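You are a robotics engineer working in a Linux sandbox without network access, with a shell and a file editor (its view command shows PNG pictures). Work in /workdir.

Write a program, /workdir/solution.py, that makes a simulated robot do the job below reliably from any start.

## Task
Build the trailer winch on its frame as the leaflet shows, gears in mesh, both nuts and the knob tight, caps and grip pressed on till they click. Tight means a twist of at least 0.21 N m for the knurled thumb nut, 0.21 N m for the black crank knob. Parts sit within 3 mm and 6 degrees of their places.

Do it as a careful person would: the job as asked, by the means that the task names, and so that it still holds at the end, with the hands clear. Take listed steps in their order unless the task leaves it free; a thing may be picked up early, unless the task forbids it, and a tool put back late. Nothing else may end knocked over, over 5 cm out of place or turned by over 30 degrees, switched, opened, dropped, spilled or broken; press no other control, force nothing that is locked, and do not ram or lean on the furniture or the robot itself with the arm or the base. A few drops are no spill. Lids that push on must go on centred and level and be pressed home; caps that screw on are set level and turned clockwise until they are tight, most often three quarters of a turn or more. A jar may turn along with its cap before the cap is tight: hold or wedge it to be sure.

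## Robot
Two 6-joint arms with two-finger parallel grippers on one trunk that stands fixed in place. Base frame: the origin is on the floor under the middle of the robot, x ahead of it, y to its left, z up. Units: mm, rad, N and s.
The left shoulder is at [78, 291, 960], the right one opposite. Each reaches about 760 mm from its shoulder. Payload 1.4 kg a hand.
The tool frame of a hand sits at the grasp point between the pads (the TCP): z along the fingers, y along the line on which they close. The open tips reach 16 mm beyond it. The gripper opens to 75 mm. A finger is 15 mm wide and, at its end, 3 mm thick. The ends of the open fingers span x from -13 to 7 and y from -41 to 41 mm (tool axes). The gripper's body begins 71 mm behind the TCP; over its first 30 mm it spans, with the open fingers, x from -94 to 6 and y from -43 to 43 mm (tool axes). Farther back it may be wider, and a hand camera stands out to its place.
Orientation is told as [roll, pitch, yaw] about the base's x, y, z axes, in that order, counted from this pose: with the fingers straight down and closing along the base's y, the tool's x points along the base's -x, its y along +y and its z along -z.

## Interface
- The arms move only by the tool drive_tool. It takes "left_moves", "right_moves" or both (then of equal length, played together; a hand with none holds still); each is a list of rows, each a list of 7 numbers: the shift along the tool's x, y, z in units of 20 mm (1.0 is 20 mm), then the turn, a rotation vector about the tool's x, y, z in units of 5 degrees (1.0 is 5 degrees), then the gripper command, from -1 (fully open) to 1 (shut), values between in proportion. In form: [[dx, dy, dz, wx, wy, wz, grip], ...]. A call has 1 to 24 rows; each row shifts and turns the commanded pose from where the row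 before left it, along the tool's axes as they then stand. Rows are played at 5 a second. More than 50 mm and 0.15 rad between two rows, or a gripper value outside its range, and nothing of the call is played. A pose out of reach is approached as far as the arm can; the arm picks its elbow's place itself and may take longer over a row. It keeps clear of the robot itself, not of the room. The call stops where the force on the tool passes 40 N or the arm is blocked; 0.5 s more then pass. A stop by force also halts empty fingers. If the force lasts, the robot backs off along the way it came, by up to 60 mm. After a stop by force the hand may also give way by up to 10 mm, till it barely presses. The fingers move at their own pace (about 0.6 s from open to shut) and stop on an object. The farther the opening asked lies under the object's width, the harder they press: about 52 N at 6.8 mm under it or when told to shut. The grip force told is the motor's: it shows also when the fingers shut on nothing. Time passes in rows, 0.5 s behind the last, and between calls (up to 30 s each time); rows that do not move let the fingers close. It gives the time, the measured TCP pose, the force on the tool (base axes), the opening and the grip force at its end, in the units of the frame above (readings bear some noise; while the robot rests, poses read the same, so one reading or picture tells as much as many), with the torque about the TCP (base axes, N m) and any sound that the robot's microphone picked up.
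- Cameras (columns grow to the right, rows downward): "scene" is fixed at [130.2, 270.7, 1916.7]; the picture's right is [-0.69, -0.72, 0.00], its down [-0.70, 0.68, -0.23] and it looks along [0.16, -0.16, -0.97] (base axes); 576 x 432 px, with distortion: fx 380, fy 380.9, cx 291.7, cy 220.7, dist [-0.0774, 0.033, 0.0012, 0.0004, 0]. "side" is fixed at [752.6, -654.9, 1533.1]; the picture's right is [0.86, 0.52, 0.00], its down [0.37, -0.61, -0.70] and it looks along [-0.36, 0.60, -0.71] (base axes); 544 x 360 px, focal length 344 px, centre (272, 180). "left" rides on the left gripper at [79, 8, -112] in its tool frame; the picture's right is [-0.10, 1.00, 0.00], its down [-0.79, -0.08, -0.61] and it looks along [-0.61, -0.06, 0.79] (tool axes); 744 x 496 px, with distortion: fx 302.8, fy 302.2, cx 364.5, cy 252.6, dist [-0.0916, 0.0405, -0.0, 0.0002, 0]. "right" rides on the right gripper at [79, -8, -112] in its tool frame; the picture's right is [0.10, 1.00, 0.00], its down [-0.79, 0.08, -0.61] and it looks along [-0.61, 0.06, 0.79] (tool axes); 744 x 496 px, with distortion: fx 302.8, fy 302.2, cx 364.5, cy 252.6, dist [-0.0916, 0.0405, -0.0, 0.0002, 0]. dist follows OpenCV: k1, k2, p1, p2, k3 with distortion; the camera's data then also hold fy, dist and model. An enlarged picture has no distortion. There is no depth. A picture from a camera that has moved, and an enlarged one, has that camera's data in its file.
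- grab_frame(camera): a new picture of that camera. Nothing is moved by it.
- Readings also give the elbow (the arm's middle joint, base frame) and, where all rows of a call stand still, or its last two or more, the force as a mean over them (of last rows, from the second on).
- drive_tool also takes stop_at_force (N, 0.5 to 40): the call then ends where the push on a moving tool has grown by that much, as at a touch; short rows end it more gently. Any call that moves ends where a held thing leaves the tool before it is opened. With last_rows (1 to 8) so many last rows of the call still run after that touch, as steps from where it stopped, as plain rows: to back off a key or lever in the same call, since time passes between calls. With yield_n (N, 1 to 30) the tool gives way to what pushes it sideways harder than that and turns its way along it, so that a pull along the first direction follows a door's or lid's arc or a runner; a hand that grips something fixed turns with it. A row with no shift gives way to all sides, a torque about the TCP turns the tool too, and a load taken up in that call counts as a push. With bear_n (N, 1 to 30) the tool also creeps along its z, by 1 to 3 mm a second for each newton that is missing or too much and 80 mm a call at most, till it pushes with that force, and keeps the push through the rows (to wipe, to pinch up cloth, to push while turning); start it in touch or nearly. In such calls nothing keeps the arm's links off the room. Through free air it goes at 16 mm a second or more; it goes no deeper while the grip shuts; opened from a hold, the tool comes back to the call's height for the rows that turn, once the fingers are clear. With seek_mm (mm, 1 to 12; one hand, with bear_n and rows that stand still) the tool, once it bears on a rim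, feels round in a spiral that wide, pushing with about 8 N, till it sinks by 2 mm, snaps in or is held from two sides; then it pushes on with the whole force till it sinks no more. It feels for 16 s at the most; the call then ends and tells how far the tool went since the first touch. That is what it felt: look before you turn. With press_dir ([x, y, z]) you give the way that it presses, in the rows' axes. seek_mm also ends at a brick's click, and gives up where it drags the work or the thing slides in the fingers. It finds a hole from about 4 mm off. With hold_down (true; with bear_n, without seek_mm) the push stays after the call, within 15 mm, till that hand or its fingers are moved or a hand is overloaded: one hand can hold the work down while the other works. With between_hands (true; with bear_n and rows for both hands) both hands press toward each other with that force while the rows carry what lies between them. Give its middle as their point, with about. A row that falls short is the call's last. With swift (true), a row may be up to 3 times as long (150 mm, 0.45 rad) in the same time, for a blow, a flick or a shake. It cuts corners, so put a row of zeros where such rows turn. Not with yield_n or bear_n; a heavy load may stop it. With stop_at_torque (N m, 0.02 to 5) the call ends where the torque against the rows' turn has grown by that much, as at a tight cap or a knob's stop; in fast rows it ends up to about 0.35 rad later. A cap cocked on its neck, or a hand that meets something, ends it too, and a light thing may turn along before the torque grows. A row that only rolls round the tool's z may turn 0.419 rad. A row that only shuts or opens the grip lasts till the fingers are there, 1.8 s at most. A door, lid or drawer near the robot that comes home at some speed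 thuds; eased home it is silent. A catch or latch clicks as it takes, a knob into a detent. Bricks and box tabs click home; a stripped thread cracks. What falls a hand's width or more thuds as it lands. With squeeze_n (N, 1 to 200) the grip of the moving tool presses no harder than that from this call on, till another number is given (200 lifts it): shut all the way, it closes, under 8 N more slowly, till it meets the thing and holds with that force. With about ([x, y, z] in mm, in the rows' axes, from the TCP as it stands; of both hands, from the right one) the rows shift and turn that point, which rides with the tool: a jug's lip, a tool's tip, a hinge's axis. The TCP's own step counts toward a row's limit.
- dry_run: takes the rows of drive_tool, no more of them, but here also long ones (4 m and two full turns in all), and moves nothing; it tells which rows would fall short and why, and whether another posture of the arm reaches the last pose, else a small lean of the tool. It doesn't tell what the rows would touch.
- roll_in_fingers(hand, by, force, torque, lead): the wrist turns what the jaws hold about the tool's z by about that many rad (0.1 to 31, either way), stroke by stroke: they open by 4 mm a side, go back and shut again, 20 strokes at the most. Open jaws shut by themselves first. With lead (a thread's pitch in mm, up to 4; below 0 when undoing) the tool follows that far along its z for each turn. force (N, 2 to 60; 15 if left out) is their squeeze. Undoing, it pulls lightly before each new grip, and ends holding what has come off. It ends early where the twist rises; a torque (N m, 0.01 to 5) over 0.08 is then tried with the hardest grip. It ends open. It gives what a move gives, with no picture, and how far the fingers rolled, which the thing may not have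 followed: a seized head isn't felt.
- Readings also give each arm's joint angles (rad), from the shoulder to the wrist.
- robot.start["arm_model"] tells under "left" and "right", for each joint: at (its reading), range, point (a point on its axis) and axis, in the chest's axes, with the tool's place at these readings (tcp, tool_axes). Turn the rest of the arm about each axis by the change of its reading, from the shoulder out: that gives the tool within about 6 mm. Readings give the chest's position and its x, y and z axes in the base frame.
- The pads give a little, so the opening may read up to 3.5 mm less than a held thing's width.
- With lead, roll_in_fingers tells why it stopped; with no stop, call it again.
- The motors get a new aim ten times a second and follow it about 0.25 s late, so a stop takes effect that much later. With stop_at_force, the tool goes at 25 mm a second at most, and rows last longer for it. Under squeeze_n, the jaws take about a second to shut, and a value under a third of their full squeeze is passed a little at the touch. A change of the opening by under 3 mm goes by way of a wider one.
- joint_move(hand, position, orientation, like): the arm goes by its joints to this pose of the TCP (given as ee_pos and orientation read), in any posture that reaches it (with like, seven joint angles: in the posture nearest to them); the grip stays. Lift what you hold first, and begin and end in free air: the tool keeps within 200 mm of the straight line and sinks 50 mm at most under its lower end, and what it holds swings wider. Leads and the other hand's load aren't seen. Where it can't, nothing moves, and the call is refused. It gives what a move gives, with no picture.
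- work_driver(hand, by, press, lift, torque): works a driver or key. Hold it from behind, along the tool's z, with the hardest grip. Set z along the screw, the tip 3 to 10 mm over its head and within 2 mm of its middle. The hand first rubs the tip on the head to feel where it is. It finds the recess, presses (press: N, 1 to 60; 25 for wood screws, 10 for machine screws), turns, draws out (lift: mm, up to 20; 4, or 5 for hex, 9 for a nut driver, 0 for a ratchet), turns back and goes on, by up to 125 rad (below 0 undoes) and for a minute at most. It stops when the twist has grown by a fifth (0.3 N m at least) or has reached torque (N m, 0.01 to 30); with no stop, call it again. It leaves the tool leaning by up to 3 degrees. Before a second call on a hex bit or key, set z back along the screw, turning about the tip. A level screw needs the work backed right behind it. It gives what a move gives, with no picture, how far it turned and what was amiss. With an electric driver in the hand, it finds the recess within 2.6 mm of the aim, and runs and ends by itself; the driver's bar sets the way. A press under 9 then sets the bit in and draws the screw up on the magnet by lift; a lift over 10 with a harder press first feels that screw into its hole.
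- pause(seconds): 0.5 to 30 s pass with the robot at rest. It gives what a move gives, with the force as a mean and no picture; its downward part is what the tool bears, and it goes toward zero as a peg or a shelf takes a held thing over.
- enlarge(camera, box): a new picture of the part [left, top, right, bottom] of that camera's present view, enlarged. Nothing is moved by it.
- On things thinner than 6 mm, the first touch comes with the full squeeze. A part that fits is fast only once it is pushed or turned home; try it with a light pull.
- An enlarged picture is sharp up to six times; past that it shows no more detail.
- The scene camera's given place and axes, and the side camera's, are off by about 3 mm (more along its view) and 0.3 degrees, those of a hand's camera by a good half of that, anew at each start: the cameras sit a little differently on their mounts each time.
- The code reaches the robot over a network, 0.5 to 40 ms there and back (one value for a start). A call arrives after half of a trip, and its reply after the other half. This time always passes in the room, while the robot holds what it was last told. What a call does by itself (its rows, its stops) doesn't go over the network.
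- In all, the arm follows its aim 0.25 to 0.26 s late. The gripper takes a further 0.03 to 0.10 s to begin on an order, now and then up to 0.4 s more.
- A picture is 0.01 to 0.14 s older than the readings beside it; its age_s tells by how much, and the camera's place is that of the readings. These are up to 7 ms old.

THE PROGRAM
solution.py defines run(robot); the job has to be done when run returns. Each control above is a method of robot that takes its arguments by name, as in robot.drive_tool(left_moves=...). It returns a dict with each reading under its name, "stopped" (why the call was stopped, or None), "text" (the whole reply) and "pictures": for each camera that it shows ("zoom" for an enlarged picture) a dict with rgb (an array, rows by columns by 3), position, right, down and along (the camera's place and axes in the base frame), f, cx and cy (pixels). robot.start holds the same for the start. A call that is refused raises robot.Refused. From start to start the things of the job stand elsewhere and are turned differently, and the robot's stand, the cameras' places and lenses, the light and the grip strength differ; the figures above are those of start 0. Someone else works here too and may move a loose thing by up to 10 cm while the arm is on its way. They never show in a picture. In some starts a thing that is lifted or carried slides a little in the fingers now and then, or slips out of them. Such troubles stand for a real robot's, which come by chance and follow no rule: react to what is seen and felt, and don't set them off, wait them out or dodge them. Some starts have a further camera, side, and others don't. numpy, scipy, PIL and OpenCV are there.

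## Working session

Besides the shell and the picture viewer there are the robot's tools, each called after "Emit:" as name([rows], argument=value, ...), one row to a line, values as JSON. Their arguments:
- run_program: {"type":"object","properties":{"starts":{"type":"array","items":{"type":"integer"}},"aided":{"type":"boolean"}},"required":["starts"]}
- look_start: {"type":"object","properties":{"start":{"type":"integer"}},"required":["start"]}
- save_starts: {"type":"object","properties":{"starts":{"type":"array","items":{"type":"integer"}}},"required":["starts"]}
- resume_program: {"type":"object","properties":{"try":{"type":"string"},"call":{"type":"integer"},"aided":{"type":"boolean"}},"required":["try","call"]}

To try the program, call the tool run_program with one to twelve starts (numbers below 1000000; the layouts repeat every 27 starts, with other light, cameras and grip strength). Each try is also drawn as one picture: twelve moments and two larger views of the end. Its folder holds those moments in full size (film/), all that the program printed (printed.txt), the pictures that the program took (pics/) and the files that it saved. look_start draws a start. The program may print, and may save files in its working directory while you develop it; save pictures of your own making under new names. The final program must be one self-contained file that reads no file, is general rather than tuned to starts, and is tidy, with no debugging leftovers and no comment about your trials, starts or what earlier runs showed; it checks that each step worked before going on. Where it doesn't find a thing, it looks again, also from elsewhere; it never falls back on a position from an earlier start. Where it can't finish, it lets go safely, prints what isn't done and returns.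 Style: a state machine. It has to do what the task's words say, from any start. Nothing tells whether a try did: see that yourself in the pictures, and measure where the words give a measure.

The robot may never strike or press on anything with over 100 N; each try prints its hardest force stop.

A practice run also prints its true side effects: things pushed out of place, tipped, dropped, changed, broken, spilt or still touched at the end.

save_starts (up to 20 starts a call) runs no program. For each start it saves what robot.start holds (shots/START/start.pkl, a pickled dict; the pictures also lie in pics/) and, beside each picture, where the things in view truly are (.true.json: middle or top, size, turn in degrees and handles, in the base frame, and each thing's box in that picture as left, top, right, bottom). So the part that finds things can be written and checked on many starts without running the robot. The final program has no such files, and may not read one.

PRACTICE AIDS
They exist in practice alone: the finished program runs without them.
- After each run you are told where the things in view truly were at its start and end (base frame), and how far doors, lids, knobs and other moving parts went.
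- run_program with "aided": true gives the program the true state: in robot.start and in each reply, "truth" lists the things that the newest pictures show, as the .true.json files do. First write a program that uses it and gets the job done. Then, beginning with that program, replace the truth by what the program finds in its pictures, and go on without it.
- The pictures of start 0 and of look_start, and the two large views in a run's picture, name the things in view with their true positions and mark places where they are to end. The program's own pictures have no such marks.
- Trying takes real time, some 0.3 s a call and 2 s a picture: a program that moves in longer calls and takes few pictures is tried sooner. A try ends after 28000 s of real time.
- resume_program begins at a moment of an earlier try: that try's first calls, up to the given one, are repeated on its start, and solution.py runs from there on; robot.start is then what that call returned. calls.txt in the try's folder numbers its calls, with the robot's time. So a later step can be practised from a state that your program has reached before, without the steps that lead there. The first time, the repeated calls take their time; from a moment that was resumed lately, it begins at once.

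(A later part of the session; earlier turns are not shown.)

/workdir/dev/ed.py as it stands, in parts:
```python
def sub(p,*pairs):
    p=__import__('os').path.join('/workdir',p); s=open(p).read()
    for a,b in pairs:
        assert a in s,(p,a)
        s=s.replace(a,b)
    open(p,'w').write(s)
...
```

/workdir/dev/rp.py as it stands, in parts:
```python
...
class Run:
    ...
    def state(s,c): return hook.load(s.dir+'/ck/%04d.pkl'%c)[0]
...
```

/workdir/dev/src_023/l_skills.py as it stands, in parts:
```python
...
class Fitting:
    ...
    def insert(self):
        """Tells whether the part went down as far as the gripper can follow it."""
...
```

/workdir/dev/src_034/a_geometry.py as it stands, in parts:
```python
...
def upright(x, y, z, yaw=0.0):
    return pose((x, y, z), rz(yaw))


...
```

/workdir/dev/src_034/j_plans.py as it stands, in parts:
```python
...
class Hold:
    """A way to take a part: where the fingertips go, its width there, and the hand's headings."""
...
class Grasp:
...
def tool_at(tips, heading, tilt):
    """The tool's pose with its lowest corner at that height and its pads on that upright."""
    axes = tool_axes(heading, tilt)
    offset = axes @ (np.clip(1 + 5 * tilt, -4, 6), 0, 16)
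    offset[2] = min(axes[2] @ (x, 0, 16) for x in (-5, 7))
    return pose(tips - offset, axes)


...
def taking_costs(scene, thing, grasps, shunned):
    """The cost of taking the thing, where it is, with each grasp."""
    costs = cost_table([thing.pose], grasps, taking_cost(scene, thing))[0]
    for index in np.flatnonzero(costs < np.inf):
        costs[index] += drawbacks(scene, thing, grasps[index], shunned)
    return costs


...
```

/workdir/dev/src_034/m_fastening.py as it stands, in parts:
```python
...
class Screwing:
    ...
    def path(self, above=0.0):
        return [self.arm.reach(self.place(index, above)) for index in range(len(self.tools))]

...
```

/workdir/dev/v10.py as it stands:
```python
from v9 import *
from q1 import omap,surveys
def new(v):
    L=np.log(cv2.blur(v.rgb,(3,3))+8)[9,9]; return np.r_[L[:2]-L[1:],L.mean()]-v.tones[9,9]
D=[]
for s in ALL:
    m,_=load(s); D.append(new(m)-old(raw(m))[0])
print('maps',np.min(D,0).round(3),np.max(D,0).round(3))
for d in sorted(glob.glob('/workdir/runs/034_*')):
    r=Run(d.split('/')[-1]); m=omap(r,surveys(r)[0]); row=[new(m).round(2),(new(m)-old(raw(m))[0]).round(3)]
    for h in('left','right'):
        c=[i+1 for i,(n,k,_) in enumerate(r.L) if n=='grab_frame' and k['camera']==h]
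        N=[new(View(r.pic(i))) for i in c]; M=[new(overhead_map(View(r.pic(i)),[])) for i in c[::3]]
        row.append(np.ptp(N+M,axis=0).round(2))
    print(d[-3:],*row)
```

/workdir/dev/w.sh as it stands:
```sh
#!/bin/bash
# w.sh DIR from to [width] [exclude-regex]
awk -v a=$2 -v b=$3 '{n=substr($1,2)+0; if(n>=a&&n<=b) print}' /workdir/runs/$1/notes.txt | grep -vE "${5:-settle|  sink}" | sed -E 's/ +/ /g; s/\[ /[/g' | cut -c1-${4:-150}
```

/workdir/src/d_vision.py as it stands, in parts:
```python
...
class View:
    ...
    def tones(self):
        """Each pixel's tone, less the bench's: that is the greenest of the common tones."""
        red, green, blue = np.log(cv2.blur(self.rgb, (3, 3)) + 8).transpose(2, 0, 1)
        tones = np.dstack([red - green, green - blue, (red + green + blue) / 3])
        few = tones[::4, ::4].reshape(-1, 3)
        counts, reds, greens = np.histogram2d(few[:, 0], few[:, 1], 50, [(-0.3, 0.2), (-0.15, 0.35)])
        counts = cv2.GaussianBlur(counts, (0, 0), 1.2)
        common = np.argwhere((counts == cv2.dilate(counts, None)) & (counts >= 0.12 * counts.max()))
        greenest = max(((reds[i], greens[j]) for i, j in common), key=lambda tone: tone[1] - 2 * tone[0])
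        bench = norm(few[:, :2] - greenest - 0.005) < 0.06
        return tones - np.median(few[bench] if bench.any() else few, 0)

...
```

```bash
cd /workdir; cat /tmp/v10.txt; grep -h -E "CHECK pawl" runs/034_*/notes.txt | sed -E 's/ +/ /g' | cut -c1-130; grep -n -A14 "^def pawl\|^def ring\|^def ratchet" src/c_parts.py | head -60; grep -n "PAWL_POST\|BEARING =\|CRANK_PIN =" src/*.py | head; bash dev/w.sh 034_start219 318 336 150 "settle|sink|route|TRUTH"
```

```text
maps [-0.   -0.   -0.01] [0. 0. 0.]
217 [-0.08  0.15  4.88] [-0.  0.  0.] [0.01 0.01 0.23] [0.1  0.16 2.87]
218 [-0.11  0.1   4.82] [-0. -0. -0.] [0.11 0.1  2.94] [0.01 0.01 0.13]
219 [-0.02  0.13  5.  ] [ 0. -0. -0.] [0.01 0.01 0.11] [0.08 0.12 2.76]
220 [-0.11  0.06  4.84] [ 0. -0. -0.] [0.06 0.11 2.78] [0.   0.01 0.06]
222 [0.01 0.19 4.66] [ 0.01 -0.   -0.01] [0.06 0.15 2.77] [0.06 0.16 2.94]
225 [-0.1   0.09  4.97] [-0.  0.  0.] [0.05 0.08 2.94] [0.01 0.01 0.09]
227 [-0.07  0.11  4.88] [-0. -0. -0.] [0.05 0.13 2.84] [0.04 0.14 2.82]
228 [-0.11  0.09  4.87] [-0.    0.    0.01] [0.11 0.08 2.86] [0.01 0.01 0.06]
235 [0.02 0.17 4.76] [ 0.01 -0.    0.  ] [0.04 0.14 2.6 ] [0.01 0.01 0.11]
238 [-0.12  0.07  4.74] [-0. -0. -0.] [0.07 0.09 2.58] [0.13 0.06 2.61]
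239 [-0.1   0.08  4.83] [-0. -0. -0.] [0.09 0.1  2.73] [0.01 0.02 0.1 ]
242 [-0.08 -0.01  4.69] [-0.09 -0.15 -0.02] [0.11 0.03 2.77] [0.11 0.04 2.68]
[337 524] CHECK pawl[np.True_, np.True_] [-0.52 1.04 -0.82 0.78 -3.79 0.14] [-0.1 -0.6 -1. ] 52.4
[440 692] CHECK pawl[np.True_, np.True_] [ 0.09 0.03 -0.82 0.44 0.03 0.1 ] [ 0.7 -0.4 -1.6] 52.3
[336 523] CHECK pawl[np.True_, np.True_] [-0.26 0.07 -0.98 0.66 -1.8 4.98] [ 0. 0. -0.9] 52.2
[336 496] CHECK pawl[np.True_, np.True_] [ 0.9 0.29 -0.82 1.08 -4.03 -0.08] [ 0.5 0.2 -0.6] 52.5
[379 605] CHECK pawl[np.True_, False] [ 0.29 0.33 -0.13 0.16 -1.05 3.21] [-0.8 -0.8 -1.3] 52.0
[304 457] CHECK pawl[np.True_, np.True_] [-0.2 0.15 -0.99 0.4 -1.16 -2.98] [-1.1 0. -1.1] 52.4
[369 564] CHECK pawl[np.True_, np.True_] [ 0.06 0.18 -0.53 0.86 -1.47 0.73] [ 0. 0.6 -1.3] 51.9
[357 524] CHECK pawl[np.True_, np.True_] [ 0.13 0.24 -1.25 0.45 -0.41 -0.79] [ 2.2 2.4 -0.3] 52.2
[381 597] CHECK pawl[np.True_, np.True_] [-0.75 0.4 -0.49 0.26 -1.59 2.65] [ 0.3 -0.6 -1. ] 52.6
[333 541] CHECK pawl[np.True_, np.True_] [ 0.15 0.25 -0.83 0.46 -2.07 1.24] [ 0.3 -0.8 -0.7] 52.5
[381 600] CHECK pawl[np.True_, np.True_] [ 0.24 0.29 -1.08 0.51 -2.14 2.25] [-0.6 0.1 -1.2] 52.5
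[497 580] CHECK pawl[np.True_, np.True_] [ 0.49 0.12 -1.01 0.74 -4.13 -1.43] [ 0.8 0.8 -0.6] 52.3
39:def ring_shape():
40-    s = Shape().prism(toothed(12, [(0, 18), (0.06, 14.6)]), 0, 10).core(14.6, 0, 10)
41-    return s.rim(hexagon(16.3), 0, -1).rim(hexagon(16.3), 10).paint("steel", circle(12), 10)
42-
43-
44:def pawl_shape():
45-    outline = np.vstack([polar(9, np.linspace(-129.5, 129.5, 60) * DEG), (-34.9, 1), (-34.9, -1)])
46-    s = Shape().prism(outline, 0, 10).core(9, 0, 10).holes(10, 4.55)
47-    for x, half in ((-14, 5), (-22, 3.4), (-29, 2), (-34.5, 0.9)):
48-        s.box((x, -half, 0), (0, half, 10))
49-    return s.paint("red", np.vstack([circle(6.8), rounded(18, 2, 1, (-17, 0))]), 10)
50-
51-
52-def plate_shape():
53-    s = Shape(1.0).slab(250, 48, 12, 0, 4)
54-    for at, radius in ((LEFT_STUD, 4.5), (AXLE, 6.3), (BEARING, 9.85), (RIGHT_STUD, 4.5)):
55-        s.holes(4, radius, at=at)
56-    return s.paint("white", rounded(230, 36, 15), 4)
57-
58-
src/c_parts.py:9:PAWL_POST, STOP_PIN = (72, -20), (52, -31)
src/c_parts.py:11:CRANK_PIN = (115, 0)
src/c_parts.py:23:    s.pin(8, 0, 11.7, 7.3, 0.8, PAWL_POST).pin(4, 11.7, 29.6, 3, 1.2, PAWL_POST)
src/k_steps.py:34:    Step("pawl", "frame", PAWL_POST, 12, 29.6, drop_cost=0.2),
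src/k_steps.py:35:    Step("yellow cap", "frame", PAWL_POST, 22, 29.6, "press", 1),
[318 504] fit ['frame'] 807 sup 0.48 odd 1.9 [-0. 0. -0.4 0.19 0.25 0. ] 
[318 504] fit ['pawl'] 215 sup 0.47 odd 0.6 [0.03 -0.04 0.71 0.32 -0.12 0.1 ] 
[318 504] fit ['pawl'] 215 sup 0.47 odd 0.1 [0.07 -0.04 0.85 0.35 -0.45 0.1 ] wide
[318 504] off [-0.98 -1.98 60.8 -0.42 -0.06 0.31] sd [0.26 0.68 0.28]
[321 507] fit ['frame'] 248 sup 0.56 odd 5.2 [0.87 -0.54 -0.71 0.32 0.17 -0.06] 
[321 507] fit ['pawl'] 66 sup 0.31 odd 6.9 [-1.56 0.75 0.75 -0.08 0.29 -0.79] 
[321 507] fit ['pawl'] 66 sup 0.34 odd 0.9 [-1.85 0.67 0.61 -0.51 -1.33 -1.79] wide
[322 507] fit ['frame'] 312 sup 0.43 odd 7.9 [-0.99 -0.02 -0.02 0.15 0.1 0.02] 
[322 507] fit ['pawl'] 215 sup 0.54 odd 1.9 [-0.02 -0.05 1.38 0.01 -0.13 0.01] 
[322 507] fit ['pawl'] 215 sup 0.54 odd 0.4 [-0.06 -0.06 1.76 -0.07 -0.37 -0.02] wide
[322 507] off [2.48 -1.25 6.2 -0.41 0.22 -0.04] sd [0.21 0.28 0.16]
[324 513] lined up [-1.17 1.25 22.51 0.43 0.41 0.06] [-0.2 0.2 -1. ] 42.6
[327 516] sunk [0.29 -0.56 13.84 -0.08 -0.04 0.12] [-0.6 0.8 1. ] 42.6
[329 517] fit ['frame'] 202 sup 0.54 odd 0.9 [-0.03 -0.01 -0.17 0.15 0.03 -0.01] 
[329 517] fit ['pawl'] 29 sup 0.23 odd 1.0 [-0.02 0.25 -0.83 -0.98 0.32 -0.11] 
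[329 517] fit ['pawl'] 29 sup 0.24 odd 2.0 [0.07 -0.06 0.73 4.02 2.16 3.66] wide
[330 517] fit ['frame'] 125 sup 0.48 odd 2.6 [0.42 -0.04 -0. 0.09 -0.03 -0.03] 
[330 517] fit ['pawl'] 160 sup 0.49 odd 0.7 [0.01 -0.05 0.77 0.05 -0.1 -0.06] 
[330 517] fit ['pawl'] 160 sup 0.60 odd 7.2 [-0.13 1.1 0.79 10.59 0.93 -2.07] wide
[330 517] fit ['pawl'] 165 sup 0.59 odd 0.2 [-0.02 0.15 -0.04 0.4 -0.84 -0.2 ] 
[330 517] off [0.71 -0.75 -2.05 -10.53 -2.59 -0.22] sd [0.56 1.59 0.22]
[330 517] drop 11.600000000000001
[331 518] lowered [-1.19 -1.35 9.16 -0. 0.56 0.49] [2. 0.5 0.1] 42.6
[333 522] CHECKPOINT inspect pawl
[335 523] fit ['pawl'] 229 sup 0.47 odd 29.3 [0.6 -1.8 0.9 -1.43 2.51 -5.04] 
[335 523] fit ['pawl'] 229 sup 0.47 odd 9.4 [0.48 -1.76 2.68 -1.81 1.07 -4.89] wide
[336 523] fit ['pawl'] 23 sup 0.36 odd 1.0 [0.04 -0.24 -0.39 -2.03 1. 0.36] 
[336 523] fit ['pawl'] 23 sup 0.36 odd 0.8 [0.01 -0.28 -0.26 -2.48 0.85 0.65] wide
[336 523] CHECK pawl[np.True_, np.True_] [-0.26 0.07 -0.98 0.66 -1.8 4.98] [0. 0. -0.9] 52.2
[336 523] CHECKPOINT tick_off pawl
[336 523] CHECKPOINT choose yellow cap
[336 523] CHECKPOINT fetch yellow cap
[336 523] plan yellow cap take 0.0 put 0.8 direct 1.5
[336 523] -> right tilt 30 cost 1.5 True heading 0 -15 [456.77 -192.35 740. ] [446.4 -17.45 786.15]
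```

```bash
cd /workdir; python3 - <<'E'
import sys; sys.path.insert(0,'dev')
from ed import *
sub('src/d_vision.py',('''        counts, reds, greens = np.histogram2d(few[:, 0], few[:, 1], 50, [(-0.3, 0.2), (-0.15, 0.35)])
''','''        counts, reds, greens = np.histogram2d(*few[few[:, 2] > 3, :2].T, 50, [(-0.3, 0.2), (-0.15, 0.35)])
'''))
E
sed -n 1,37p src/c_parts.py; ls view | grep -i "leaf" | head -20; cat dev/leaf.py | head -20; cd dev; (python3 v10.py > /tmp/v10.txt 2>&1 &)
```

```text
from b_shapes import *

# ------------------------------------------------------------------- parts
# A thing's origin is at its foot, on the axis of its hole. The frame's lies on top of its
# plate, with x from the left stud to the right one.

FRAME_HEIGHT = 24.0
LEFT_STUD, AXLE, BEARING, RIGHT_STUD = (-105, 0), (-30, 0), (32.5, 0), (105, 0)
PAWL_POST, STOP_PIN = (72, -20), (52, -31)
SCREWS = tuple(itertools.product((-110, 110), (-44, 44)))
CRANK_PIN = (115, 0)
STAND_PEGS = ((-28, 0), (28, 0))


def frame_shape():
    s = Shape(1.0).slab(270, 120, 3, -FRAME_HEIGHT, -4).slab(249.8, 113.9, 12, -4, 0)
    s.rim(rounded(55, 14, 0, (62, 40)), 0.3).holes(0, 7.25, at=BEARING)
    for screw in SCREWS:
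        s.holes(1.5, 4.4, at=screw)
    for stud in (LEFT_STUD, RIGHT_STUD):
        s.pin(4, 0, 84.7, 2.5, 3, stud)
    s.pin(6, 0, 83.5, 4.8, 1.2, AXLE).pin(3, 0, 19.3, 2.2, 0.8, STOP_PIN)
    s.pin(8, 0, 11.7, 7.3, 0.8, PAWL_POST).pin(4, 11.7, 29.6, 3, 1.2, PAWL_POST)
    return s.paint("white", rounded(230, 104, 20), 0)


def drum_shape():
    s = Shape().prism(gear(40, 52.5, 47, (0.08, 0.205, 0.32)), 0, 6).core(47, 0, 6)
    s.rod(27, 6, 51).holes(51, 10.7, 7.15).bore(6.5)
    return s.paint("brass", circle(41), 6).paint("blue", circle(19), 51)


def shaft_shape():
    s = Shape().rod(7, 0, 16).prism(gear(10, 15, 9.4, (0.05, 0.19, 0.3), 90 * DEG), 16, 26)
    s.core(9.4, 16, 26).prism(hexagon(15), 26, 37).core(7.5, 26, 37).rod(7, 37, 110)
    return s.prism(hexagon(10), 110, 119).core(5, 110, 119).pin(3.75, 119, 130, 2.5, 1.5)

leaf.png
leaf2.png
from cam import *
import glob
def stitch(run,yaw,pitch,f,W,H):
    a=np.array([np.cos(pitch)*np.cos(yaw),np.cos(pitch)*np.sin(yaw),-np.sin(pitch)]); r=np.array([np.sin(yaw),-np.cos(yaw),0]); d=np.cross(a,r)
    u,v=np.meshgrid(np.arange(W),np.arange(H))
    D=a+((u-W/2)/f)[...,None]*r+((v-H/2)/f)[...,None]*d
    out=np.zeros((H,W,3),np.uint8)
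    for p in [run+'/pics/002_left.png']+sorted(glob.glob(run+'/pics/*zoom.png')):
        c=load(p); uv=proj(c,D*100+np.array(c['position'])).astype(np.float32)
        m=(uv[...,0]>1)&(uv[...,0]<742)&(uv[...,1]>1)&(uv[...,1]<494)
        im=cv2.remap(c['rgb'],uv[...,0],uv[...,1],cv2.INTER_CUBIC); out[m]=im[m]
    return out
o=stitch('runs/005_start0',-0.1,0.33,1500,2400,1400); cv2.imwrite('view/leaf.png',o[:,:,::-1])
o=stitch('runs/004_start0',-0.1,0.42,2400,2000,1300); cv2.imwrite('view/leaf2.png',o[:,:,::-1])
```

View /workdir/start0/pics/000_scene.png

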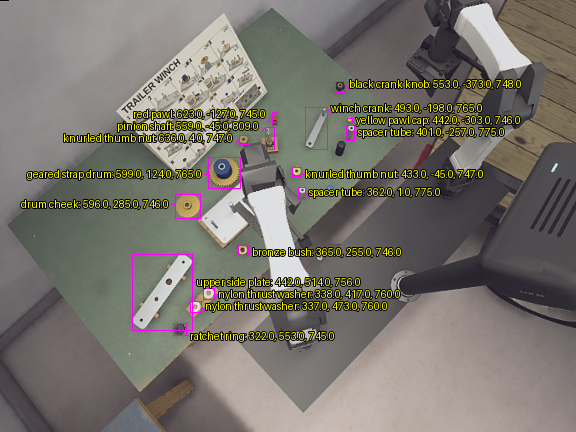

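View /workdir/view/leaf.png

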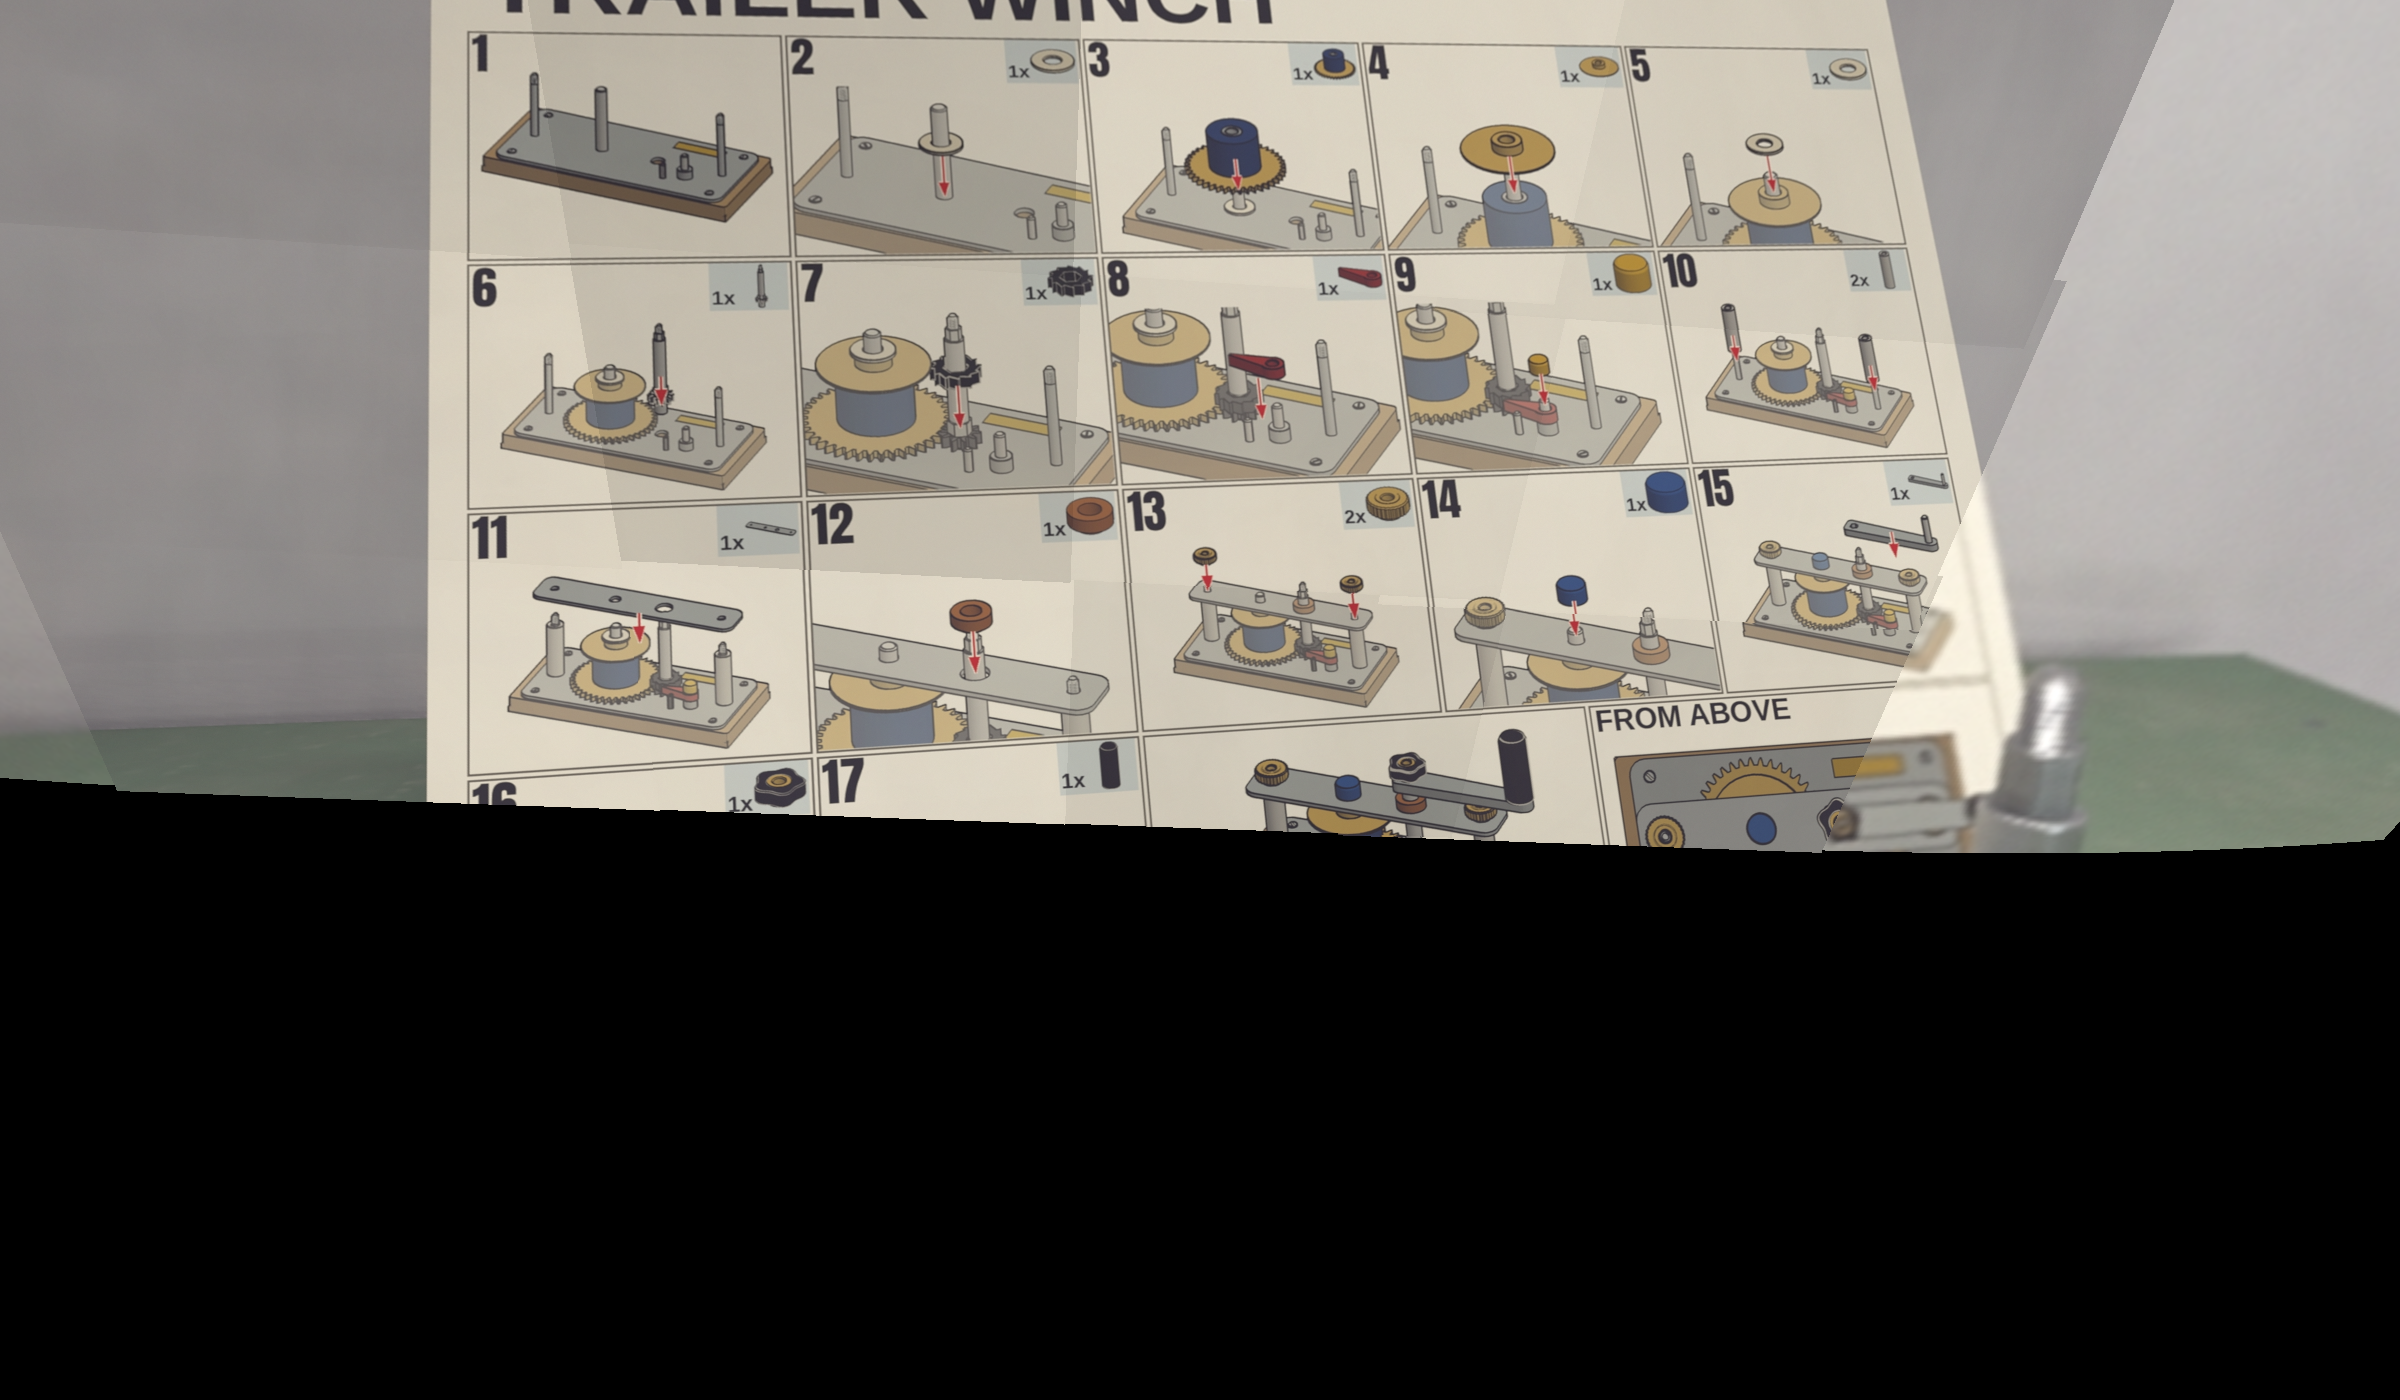

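```bash
cd /workdir; sed -n 1,235p src/j_plans.py; cat /tmp/v10.txt
```

```text
from i_routes import *


# ------------------------------------------------------------------- plans

@dataclass(frozen=True)
class Hold:
    """A way to take a part: where the fingertips go, its width there, and the hand's headings."""
    tips: tuple
    width: float
    headings: range = range(0, 360, 15)
    makeshift: bool = False    # it only serves to bring the part nearer


HOLDS = {
    "washer": [Hold((0, 0, -4.5), 32)],
    "drum": [Hold((0, 0, 24), 54)],
    "cheek": [Hold((0, 0, 3.8), 25.7)],
    "shaft": [Hold((0, 0, 80), 14, range(0, 360, 12))],
    "ring": [Hold((0, 0, 2), 35, range(15, 360, 30))],
    "pawl": [Hold((0, 0, 2), 18, range(0, 360, 180)), Hold((-13, 0, 2), 44, range(90, 360, 180))],
    "yellow cap": [Hold((0, 0, 2.5), 16)],
    "tube": [Hold((0, 0, 48), 19)],
    "plate": [Hold((0, 0, -5), 48, range(0, 360, 180))],
    "bush": [Hold((0, 0, 4.5), 28)],
    "nut": [Hold((0, 0, 4), 30)],
    "blue cap": [Hold((0, 0, 3), 23)],
    "crank": [Hold((58, 0, 2), 23, range(0, 360, 180)), Hold((*CRANK_PIN, 20), 10, makeshift=True)],
    "knob": [Hold((0, 0, 4), 33)],
    "grip": [Hold((0, 0, 42), 27)],
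}
TILTS = (-20, -10, 0, 10, 20, 30, 35, 40, 45, 49, 52, 57, 62)
WEIGHTS = dict(drum=4.7, cheek=1.0, shaft=1.7, tube=0.8, plate=2.5, crank=2.6, ring=0.5, nut=0.5)    # N
RODS = ("tube", "grip", "shaft")    # long enough to be fitted with the grasp that lifts them off their side
UNDERSIDES = {"drum": 45.0, "cheek": 10.2}    # the room under the rim of a disc that is upended
PINCH_OPENING = 36.0
DETOUR = 2.5    # the cost of setting a part down on its way
DRAG_SPOTS = {"crank": [(x, 0, 5) for x in (0, 45, 85)]}
ELBOW_ROOM = 18.0    # how much wider than a part the fingers open to take it


@dataclass(eq=False)
class Grasp:
    arm: Arm
    hold: Hold
    tool: np.ndarray    # the tool's pose on the part

    @property
    def tilt(self):
        return np.pi - lean_of(self.tool)

    @property
    def opening(self):
        return min(self.hold.width + ELBOW_ROOM, FULL_OPENING)


@dataclass
class Move:
    """Take a part with this grasp and bring it to that pose."""
    grasp: Grasp
    target: np.ndarray
    cost: float
    final: bool


def hook_of(axes):
    """The spot on the back of the lower finger that bears on a part's far edge to drag it."""
    return np.array([-1.5, -4.1 * np.sign(axes[2, 1]), 9])


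def tool_at(tips, heading, tilt):
    """The tool's pose with its lowest corner at that height and its pads on that upright."""
    axes = tool_axes(heading, tilt)
    offset = axes @ (np.clip(1 + 5 * tilt, -4, 6), 0, 16)
    offset[2] = min(axes[2] @ (x, 0, 16) for x in (-5, 7))
    return pose(tips - offset, axes)


def grasps_of(scene, thing):
    """All ways to take the thing with the fingers closing level."""
    holds = HOLDS[thing.kind]
    if thing.fallen:
        tools = [(holds[-1], tool) for tool in tools_on_fallen(thing, holds[-1])]
    else:
        tools = [(hold, tool_at(hold.tips, heading * DEG, tilt * DEG))
                 for hold in holds for heading in hold.headings for tilt in TILTS]
    return [Grasp(arm, hold, tool) for arm in scene.arms for hold, tool in tools]


def tools_on_fallen(thing, hold):
    """The tool's poses on a fallen thing at which the fingers can come down and close."""
    waist = apply(thing.pose, hold.tips + UP * (thing.kind not in RODS) * 0.7 * (thing.shape.height - hold.tips[2]))
    tips = np.r_[waist[:2], max(waist[2] - 8, thing.floor + 2)]
    headings = bearing(thing.pose[:, 2]) + np.arange(0, 360, 15 if thing.upended else 180) * DEG
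    for heading, tilt in itertools.product(headings, (-40, -35, -30, *TILTS)):
        tool = tool_at(tips, heading, tilt * DEG)
        fingers = np.vstack([apply(raised(tool, height), gripper_skin(hold.width + spare)[:-len(PALM_SKIN)])
                             for height, spare in ((30, ELBOW_ROOM), (0, ELBOW_ROOM), (0, 7))])
        if fingers[:, 2].min() > thing.floor + 1.5 and clearance(fingers, [thing]) > 2:
            yield inv(thing.pose) @ tool


def strain(arm, *tools):
    """A cost that grows as the joints come near their limits at any of these poses."""
    cost = 0.0
    for tool in tools:
        q = arm.solve(tool)
        if q is None:
            return np.inf
        bend = min(q[2], arm.elbow(tool)) - JOINT_LOW[2]
        near = max(0.0, 1 - leeway(q) / 0.15) ** 2 + max(0.0, 1 - bend / 0.5) ** 2
        cost = max(cost, 3 * near + 0.15 * (q[4] ** 2 + 0.3 * q[5] ** 2))
    return cost


def room_for(tool, width, things):
    """How clear the gripper is of the bench and the things, but for what is under its very tips."""
    points = apply(tool, gripper_skin(width))
    tips = points[:len(FINGER_SKIN), 2].min()
    points[:-len(PALM_SKIN), 2] = np.maximum(points[:-len(PALM_SKIN), 2], tips + 4)
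    return min(clearance(points, things, 15.0), points[-len(PALM_SKIN):, 2].min() - BENCH_Z + 5)


def crowding(room):
    return 8 / room - 8 / 15 if room > 1.5 else np.inf


def neighbours(scene, point, *left_out):
    return [t for t in scene.obstacles(*left_out) if t.shape.distance(apply(inv(t.pose), [point]))[0] < 220]


def drop_height(tool, width, things, depth):
    """How far above its seat a part must be let go to keep the gripper clear; and the room there."""
    heights = np.linspace(depth, 0, int(depth / 9) + 3)
    lowest, least = np.inf, 15.0
    for height in heights:
        room = min(room_for(raised(tool, height), width + spare, things) for spare in (0, 7))
        if room < 3:
            break
        lowest, least = height, min(least, room)
    return lowest, least


def cost_table(poses, grasps, cost):
    """The cost of each grasp at each pose; tool poses that come up again are reckoned once."""
    known, table = {}, np.zeros((len(poses), len(grasps)))
    tools = np.array(poses)[:, None] @ np.array([grasp.tool for grasp in grasps])
    keys = tools.round(2) + 0.0
    for i, j in np.ndindex(table.shape):
        key = grasps[j].arm, keys[i, j].tobytes()
        if key not in known:
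            known[key] = cost(grasps[j], tools[i, j])
        table[i, j] = known[key]
    return table


def free_spots(scene, thing, rest, toward):
    """Poses on the open bench at which to set the thing down, resting so, on its way to that point."""
    others = scene.obstacles(thing)
    grid = np.mgrid[260:640:20, -460:560:20, BENCH_Z + 5:BENCH_Z + 6].reshape(3, -1).T
    rim = scene.corners[:, :2].astype(np.float32)
    room = np.min([t.shape.distance(apply(inv(t.pose), grid)) for t in others]
                  + [[cv2.pointPolygonTest(rim, point[:2], True) for point in grid]], 0)
    feet = [min((arm.foot[:2, 3] for arm in scene.arms), key=lambda foot: norm(foot - end[:2]))
            for end in (thing.at, toward)]
    both = [arm.foot[:2, 3] for arm in scene.arms]
    poses = []
    merits = [np.minimum(room, 65) - 0.15 * np.maximum(cdist(grid[:, :2], pair).max(1), 400)
              for pair in (feet, both)]
    for merit in merits * 4:
        spot = grid[np.argmax(np.where(room > 30, merit, -np.inf))]
        room[norm(grid - spot) < 65] = 0
        for yaw in np.arange(0, 360, 15) * DEG:
            place = upright(*spot[:2], BENCH_Z, yaw) @ rest
            points = apply(place, part_skin(thing.kind))
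            if clearance(points, others, 16) > 15 and all(
                    cv2.pointPolygonTest(rim, point[:2], True) > 15 for point in points[::5]):
                poses.append(place)
    return poses


def hidden_share(points, eye, screens):
    hidden = [t.shape.hides(apply(inv(t.pose), points), apply(inv(t.pose), eye), 0) for t in screens]
    return np.mean(np.any(hidden, 0))


def likeness_to(shunned, tool):
    return sum(np.exp(-(distance_between(other, tool, 60) / 25) ** 2) for other in shunned)


def cheapest(options):
    """What follows the cost in the option that costs least."""
    cost, *best = min(options, key=lambda option: option[0], default=[np.inf])
    if cost == np.inf:
        raise Stopped("out of reach")
    return best


def drawbacks(scene, thing, grasp, shunned):
    """A cost for a grasp from which the thing is hard to see, or that is like one that has failed."""
    tool, rims = thing.pose @ grasp.tool, thing.shape.rims[:, 0]
    screens = [t for t in scene.things if t is not thing and t.shape.height > 25 and norm(t.at - thing.at) < 150]
    hidden = hidden_share(apply(thing.pose, rims[::len(rims) // 25]),
                          (raised(tool, 20) @ grasp.arm.mount)[:3, 3], screens)
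    return 4 * hidden ** 2 + likeness_to(shunned, tool)


def taking_cost(scene, thing):
    """A function that gives the cost of taking the thing with a grasp, the tool at a given pose."""
    around = functools.cache(lambda x, y: neighbours(scene, (x, y, BENCH_Z + 30), thing))

    def cost(grasp, tool):
        effort = strain(grasp.arm, tool)
        if effort == np.inf:
            return effort
        things = around(*tool[:2, 3] // 40 * 40 + 20)
        room = min(room_for(raised(tool, h), grasp.opening, things) for h in (0, 30))
        return effort + crowding(room) + 0.7 * grasp.hold.makeshift

    return cost


def taking_costs(scene, thing, grasps, shunned):
    """The cost of taking the thing, where it is, with each grasp."""
    costs = cost_table([thing.pose], grasps, taking_cost(scene, thing))[0]
    for index in np.flatnonzero(costs < np.inf):
        costs[index] += drawbacks(scene, thing, grasps[index], shunned)
    return costs


def with_stopover(scene, thing, move, grasps, take, onward):
    """That move, or a cheaper one to a free spot where the thing can be taken anew."""
    if move.cost <= take.min() + onward.min() + DETOUR + 0.5:
        return move
    rest = resting(thing.kind, thing.pose[:3, :3] if thing.fallen else np.eye(3))
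```

```bash
cd /workdir; cat dev/drv.py; grep -h -E "CHECKPOINT (tick_off grip|finish|screw knob|inspect pawl)" runs/034_start{218,219,228,225}/notes.txt; bash dev/w.sh 034_start238 1255 1290 150 "settle|sink|route|TRUTH|fit \["
```

```text
import sys; sys.path.insert(0,'/workdir/dev')
import hook,traceback
from n_main import *
SUB={}
SKIP=('ring','yellow cap','bush','nut','blue cap','cheek','washer','knob')
def run(robot):
    robot=hook.attach(robot)
    real=Builder.give_up
    def give_up(b):
        if b.todo and b.step.kind in SKIP and len(b.todo)>1 and not any(a.held for a in b.scene.arms):
            note('SKIPPED',b.step.kind); print('skipped',b.step.kind,b.mishaps[-1])
            if b.fitting: b.done.append(b.thing)
            b.todo.pop(0); b.fitting=None; b.mishaps=[]; b.tried=[]; return b.recover
        return real(b)
    Builder.give_up=give_up
    try:
        st=hook.restore()
        if st is None:
            b=Builder(robot); name='survey'
            if hook.start_number() in SUB: b.todo=[STEPS[i] for i in SUB[hook.start_number()]]
        else: b,name=st
        b.run(getattr(b,name))
    except Exception: note(traceback.format_exc()); print(traceback.format_exc()[-300:])
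    finally: robot.save()
[437 692] CHECKPOINT inspect pawl
[1069 1838] CHECKPOINT screw knob
[1301 2283] CHECKPOINT tick_off grip
[1301 2283] CHECKPOINT finish 
[333 522] CHECKPOINT inspect pawl
[1005 1739] CHECKPOINT screw knob
[1155 2083] CHECKPOINT tick_off grip
[1155 2083] CHECKPOINT finish 
[354 523] CHECKPOINT inspect pawl
[1077 1865] CHECKPOINT screw knob
[1259 2255] CHECKPOINT tick_off grip
[1259 2255] CHECKPOINT finish 
[301 456] CHECKPOINT inspect pawl
[1035 1788] CHECKPOINT screw knob
[1262 2223] CHECKPOINT tick_off grip
[1262 2223] CHECKPOINT finish 
[1256 2246] off [2.08 -2.39 0.61 0.29 -0.71 -0.59] sd [0.23 0.22 0.21]
[1259 2250] off [0.86 1.21 11.11 0.19 0. 0.28] sd [0.28 0.22 0.22]
[1263 2253] off [3.27 0.01 9.44 0.14 -0.69 -0.37] sd [0.2 0.18 0.17]
[1268 2266] lined up [0.31 0.14 43.39 0.21 -0.72 0.06] [-0.3 -0.3 -1.1] 26.0
[1269 2266] sunk [-0.57 -0.46 35.99 -0.24 0.23 -0. ] [-0.7 0.7 -0.6] 26.0
[1272 2268] off [0.63 -0.32 -3.95 -0.25 0.22 -0.04] sd [0.18 0.17 0.16]
[1273 2270] lowered [-1.33 0.4 26.84 0.13 0.16 0.13] [0.2 -0.1 0.1] 26.0
[1274 2272] lowered [0.07 -0.18 1.55 0.07 -0.42 -0.13] [0. 0.5 0.6] 26.0
[1275 2273] REPLY heard: snap
[1275 2273] push 5.0 1 [-1.73 -1.43 -0.55] [0.2 1.5 1.3]
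[1278 2277] CHECKPOINT inspect grip
[1281 2278] CHECK grip[np.True_, np.True_] [-0.59 0.35 0.58 -0.08 -0.19 0.07] [0.1 0.4 -1.5] 35.6
[1281 2278] CHECKPOINT tick_off grip
[1281 2278] CHECKPOINT finish 
```

```bash
cd /workdir/dev; cat > v11.py <<'E'
from rp import *
for n,c in ((218,437),(219,333),(228,354),(225,301)):
    b=Run(f'034_start{n}').state(c); sc=b.scene; t=b.thing; t.local=upright(*PAWL_POST,12,0.1)
    for hold in (Hold((0,0,3),18,[-30,-15,0,15,30,150,165,180,195,210]),HOLDS['pawl'][1]):
        G=[Grasp(a,hold,tool_at(hold.tips,h*DEG,ti*DEG)) for a in sc.arms for h in hold.headings for ti in TILTS]
        C=taking_costs(sc,t,G,()).reshape(2,len(hold.headings),-1)
        print(n,hold.width,C.min(2).round(1).tolist(),np.array(TILTS)[C.argmin(2)].tolist())
E
python3 v11.py; cat /tmp/v10.txt
```

```text
218 18 [[inf, inf, inf, 2.1, inf, inf, inf, inf, inf, inf], [inf, inf, inf, 0.8, 0.6, inf, inf, inf, 3.0, 2.1]] [[-20, -20, -20, 10, -20, -20, -20, -20, -20, -20], [-20, -20, -20, -10, -10, -20, -20, -20, 49, 45]]
218 44 [[0.8, inf], [0.8, inf]] [[62, -20], [62, -20]]
219 18 [[inf, inf, inf, 1.6, inf, inf, inf, inf, inf, inf], [inf, inf, inf, 0.8, 1.1, inf, inf, inf, 3.0, inf]] [[-20, -20, -20, 10, -20, -20, -20, -20, -20, -20], [-20, -20, -20, -10, 0, -20, -20, -20, 49, -20]]
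219 44 [[1.8, inf], [1.7, inf]] [[40, -20], [40, -20]]
228 18 [[inf, inf, inf, 0.9, 1.2, inf, inf, inf, inf, inf], [inf, inf, inf, inf, inf, inf, inf, inf, inf, inf]] [[-20, -20, -20, 0, 0, -20, -20, -20, -20, -20], [-20, -20, -20, -20, -20, -20, -20, -20, -20, -20]]
228 44 [[0.7, inf], [0.8, inf]] [[62, -20], [62, -20]]
225 18 [[inf, inf, inf, 0.7, 0.6, inf, inf, inf, inf, inf], [inf, inf, inf, 2.4, inf, inf, inf, inf, 3.0, inf]] [[-20, -20, -20, 0, 0, -20, -20, -20, -20, -20], [-20, -20, -20, -20, -20, -20, -20, -20, 52, -20]]
225 44 [[1.7, inf], [1.8, inf]] [[40, -20], [40, -20]]
maps [-0.   -0.   -0.01] [0. 0. 0.]
217 [-0.08  0.15  4.88] [-0.  0.  0.] [0.01 0.01 0.23] [0.01 0.03 0.16]
218 [-0.11  0.1   4.82] [-0. -0. -0.] [0.01 0.01 0.24] [0.01 0.01 0.13]
219 [-0.02  0.13  5.  ] [ 0. -0. -0.] [0.01 0.01 0.11] [0.01 0.01 0.06]
220 [-0.11  0.06  4.84] [ 0. -0. -0.] [0.01 0.01 0.14] [0.   0.01 0.06]
222 [0.01 0.19 4.66] [ 0.01 -0.   -0.01] [0.01 0.01 0.15] [0.01 0.01 0.18]
225 [-0.1   0.09  4.97] [-0.  0.  0.] [0.01 0.01 0.18] [0.01 0.01 0.09]
227 [-0.07  0.11  4.88] [-0. -0. -0.] [0.01 0.02 0.17] [0.01 0.01 0.17]
228 [-0.11  0.09  4.87] [-0.    0.    0.01] [0.01 0.03 0.31] [0.01 0.01 0.06]
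235 [0.02 0.17 4.76] [ 0.01 -0.    0.  ] [0.01 0.04 0.1 ] [0.01 0.01 0.11]
238 [-0.12  0.07  4.74] [-0. -0. -0.] [0.01 0.04 0.21] [0.01 0.02 0.19]
239 [-0.1   0.08  4.83] [-0. -0. -0.] [0.01 0.02 0.17] [0.01 0.02 0.1 ]
242 [-0.08 -0.01  4.69] [-0.09 -0.15 -0.02] [0.01 0.01 0.2 ] [0.01 0.01 0.11]
```

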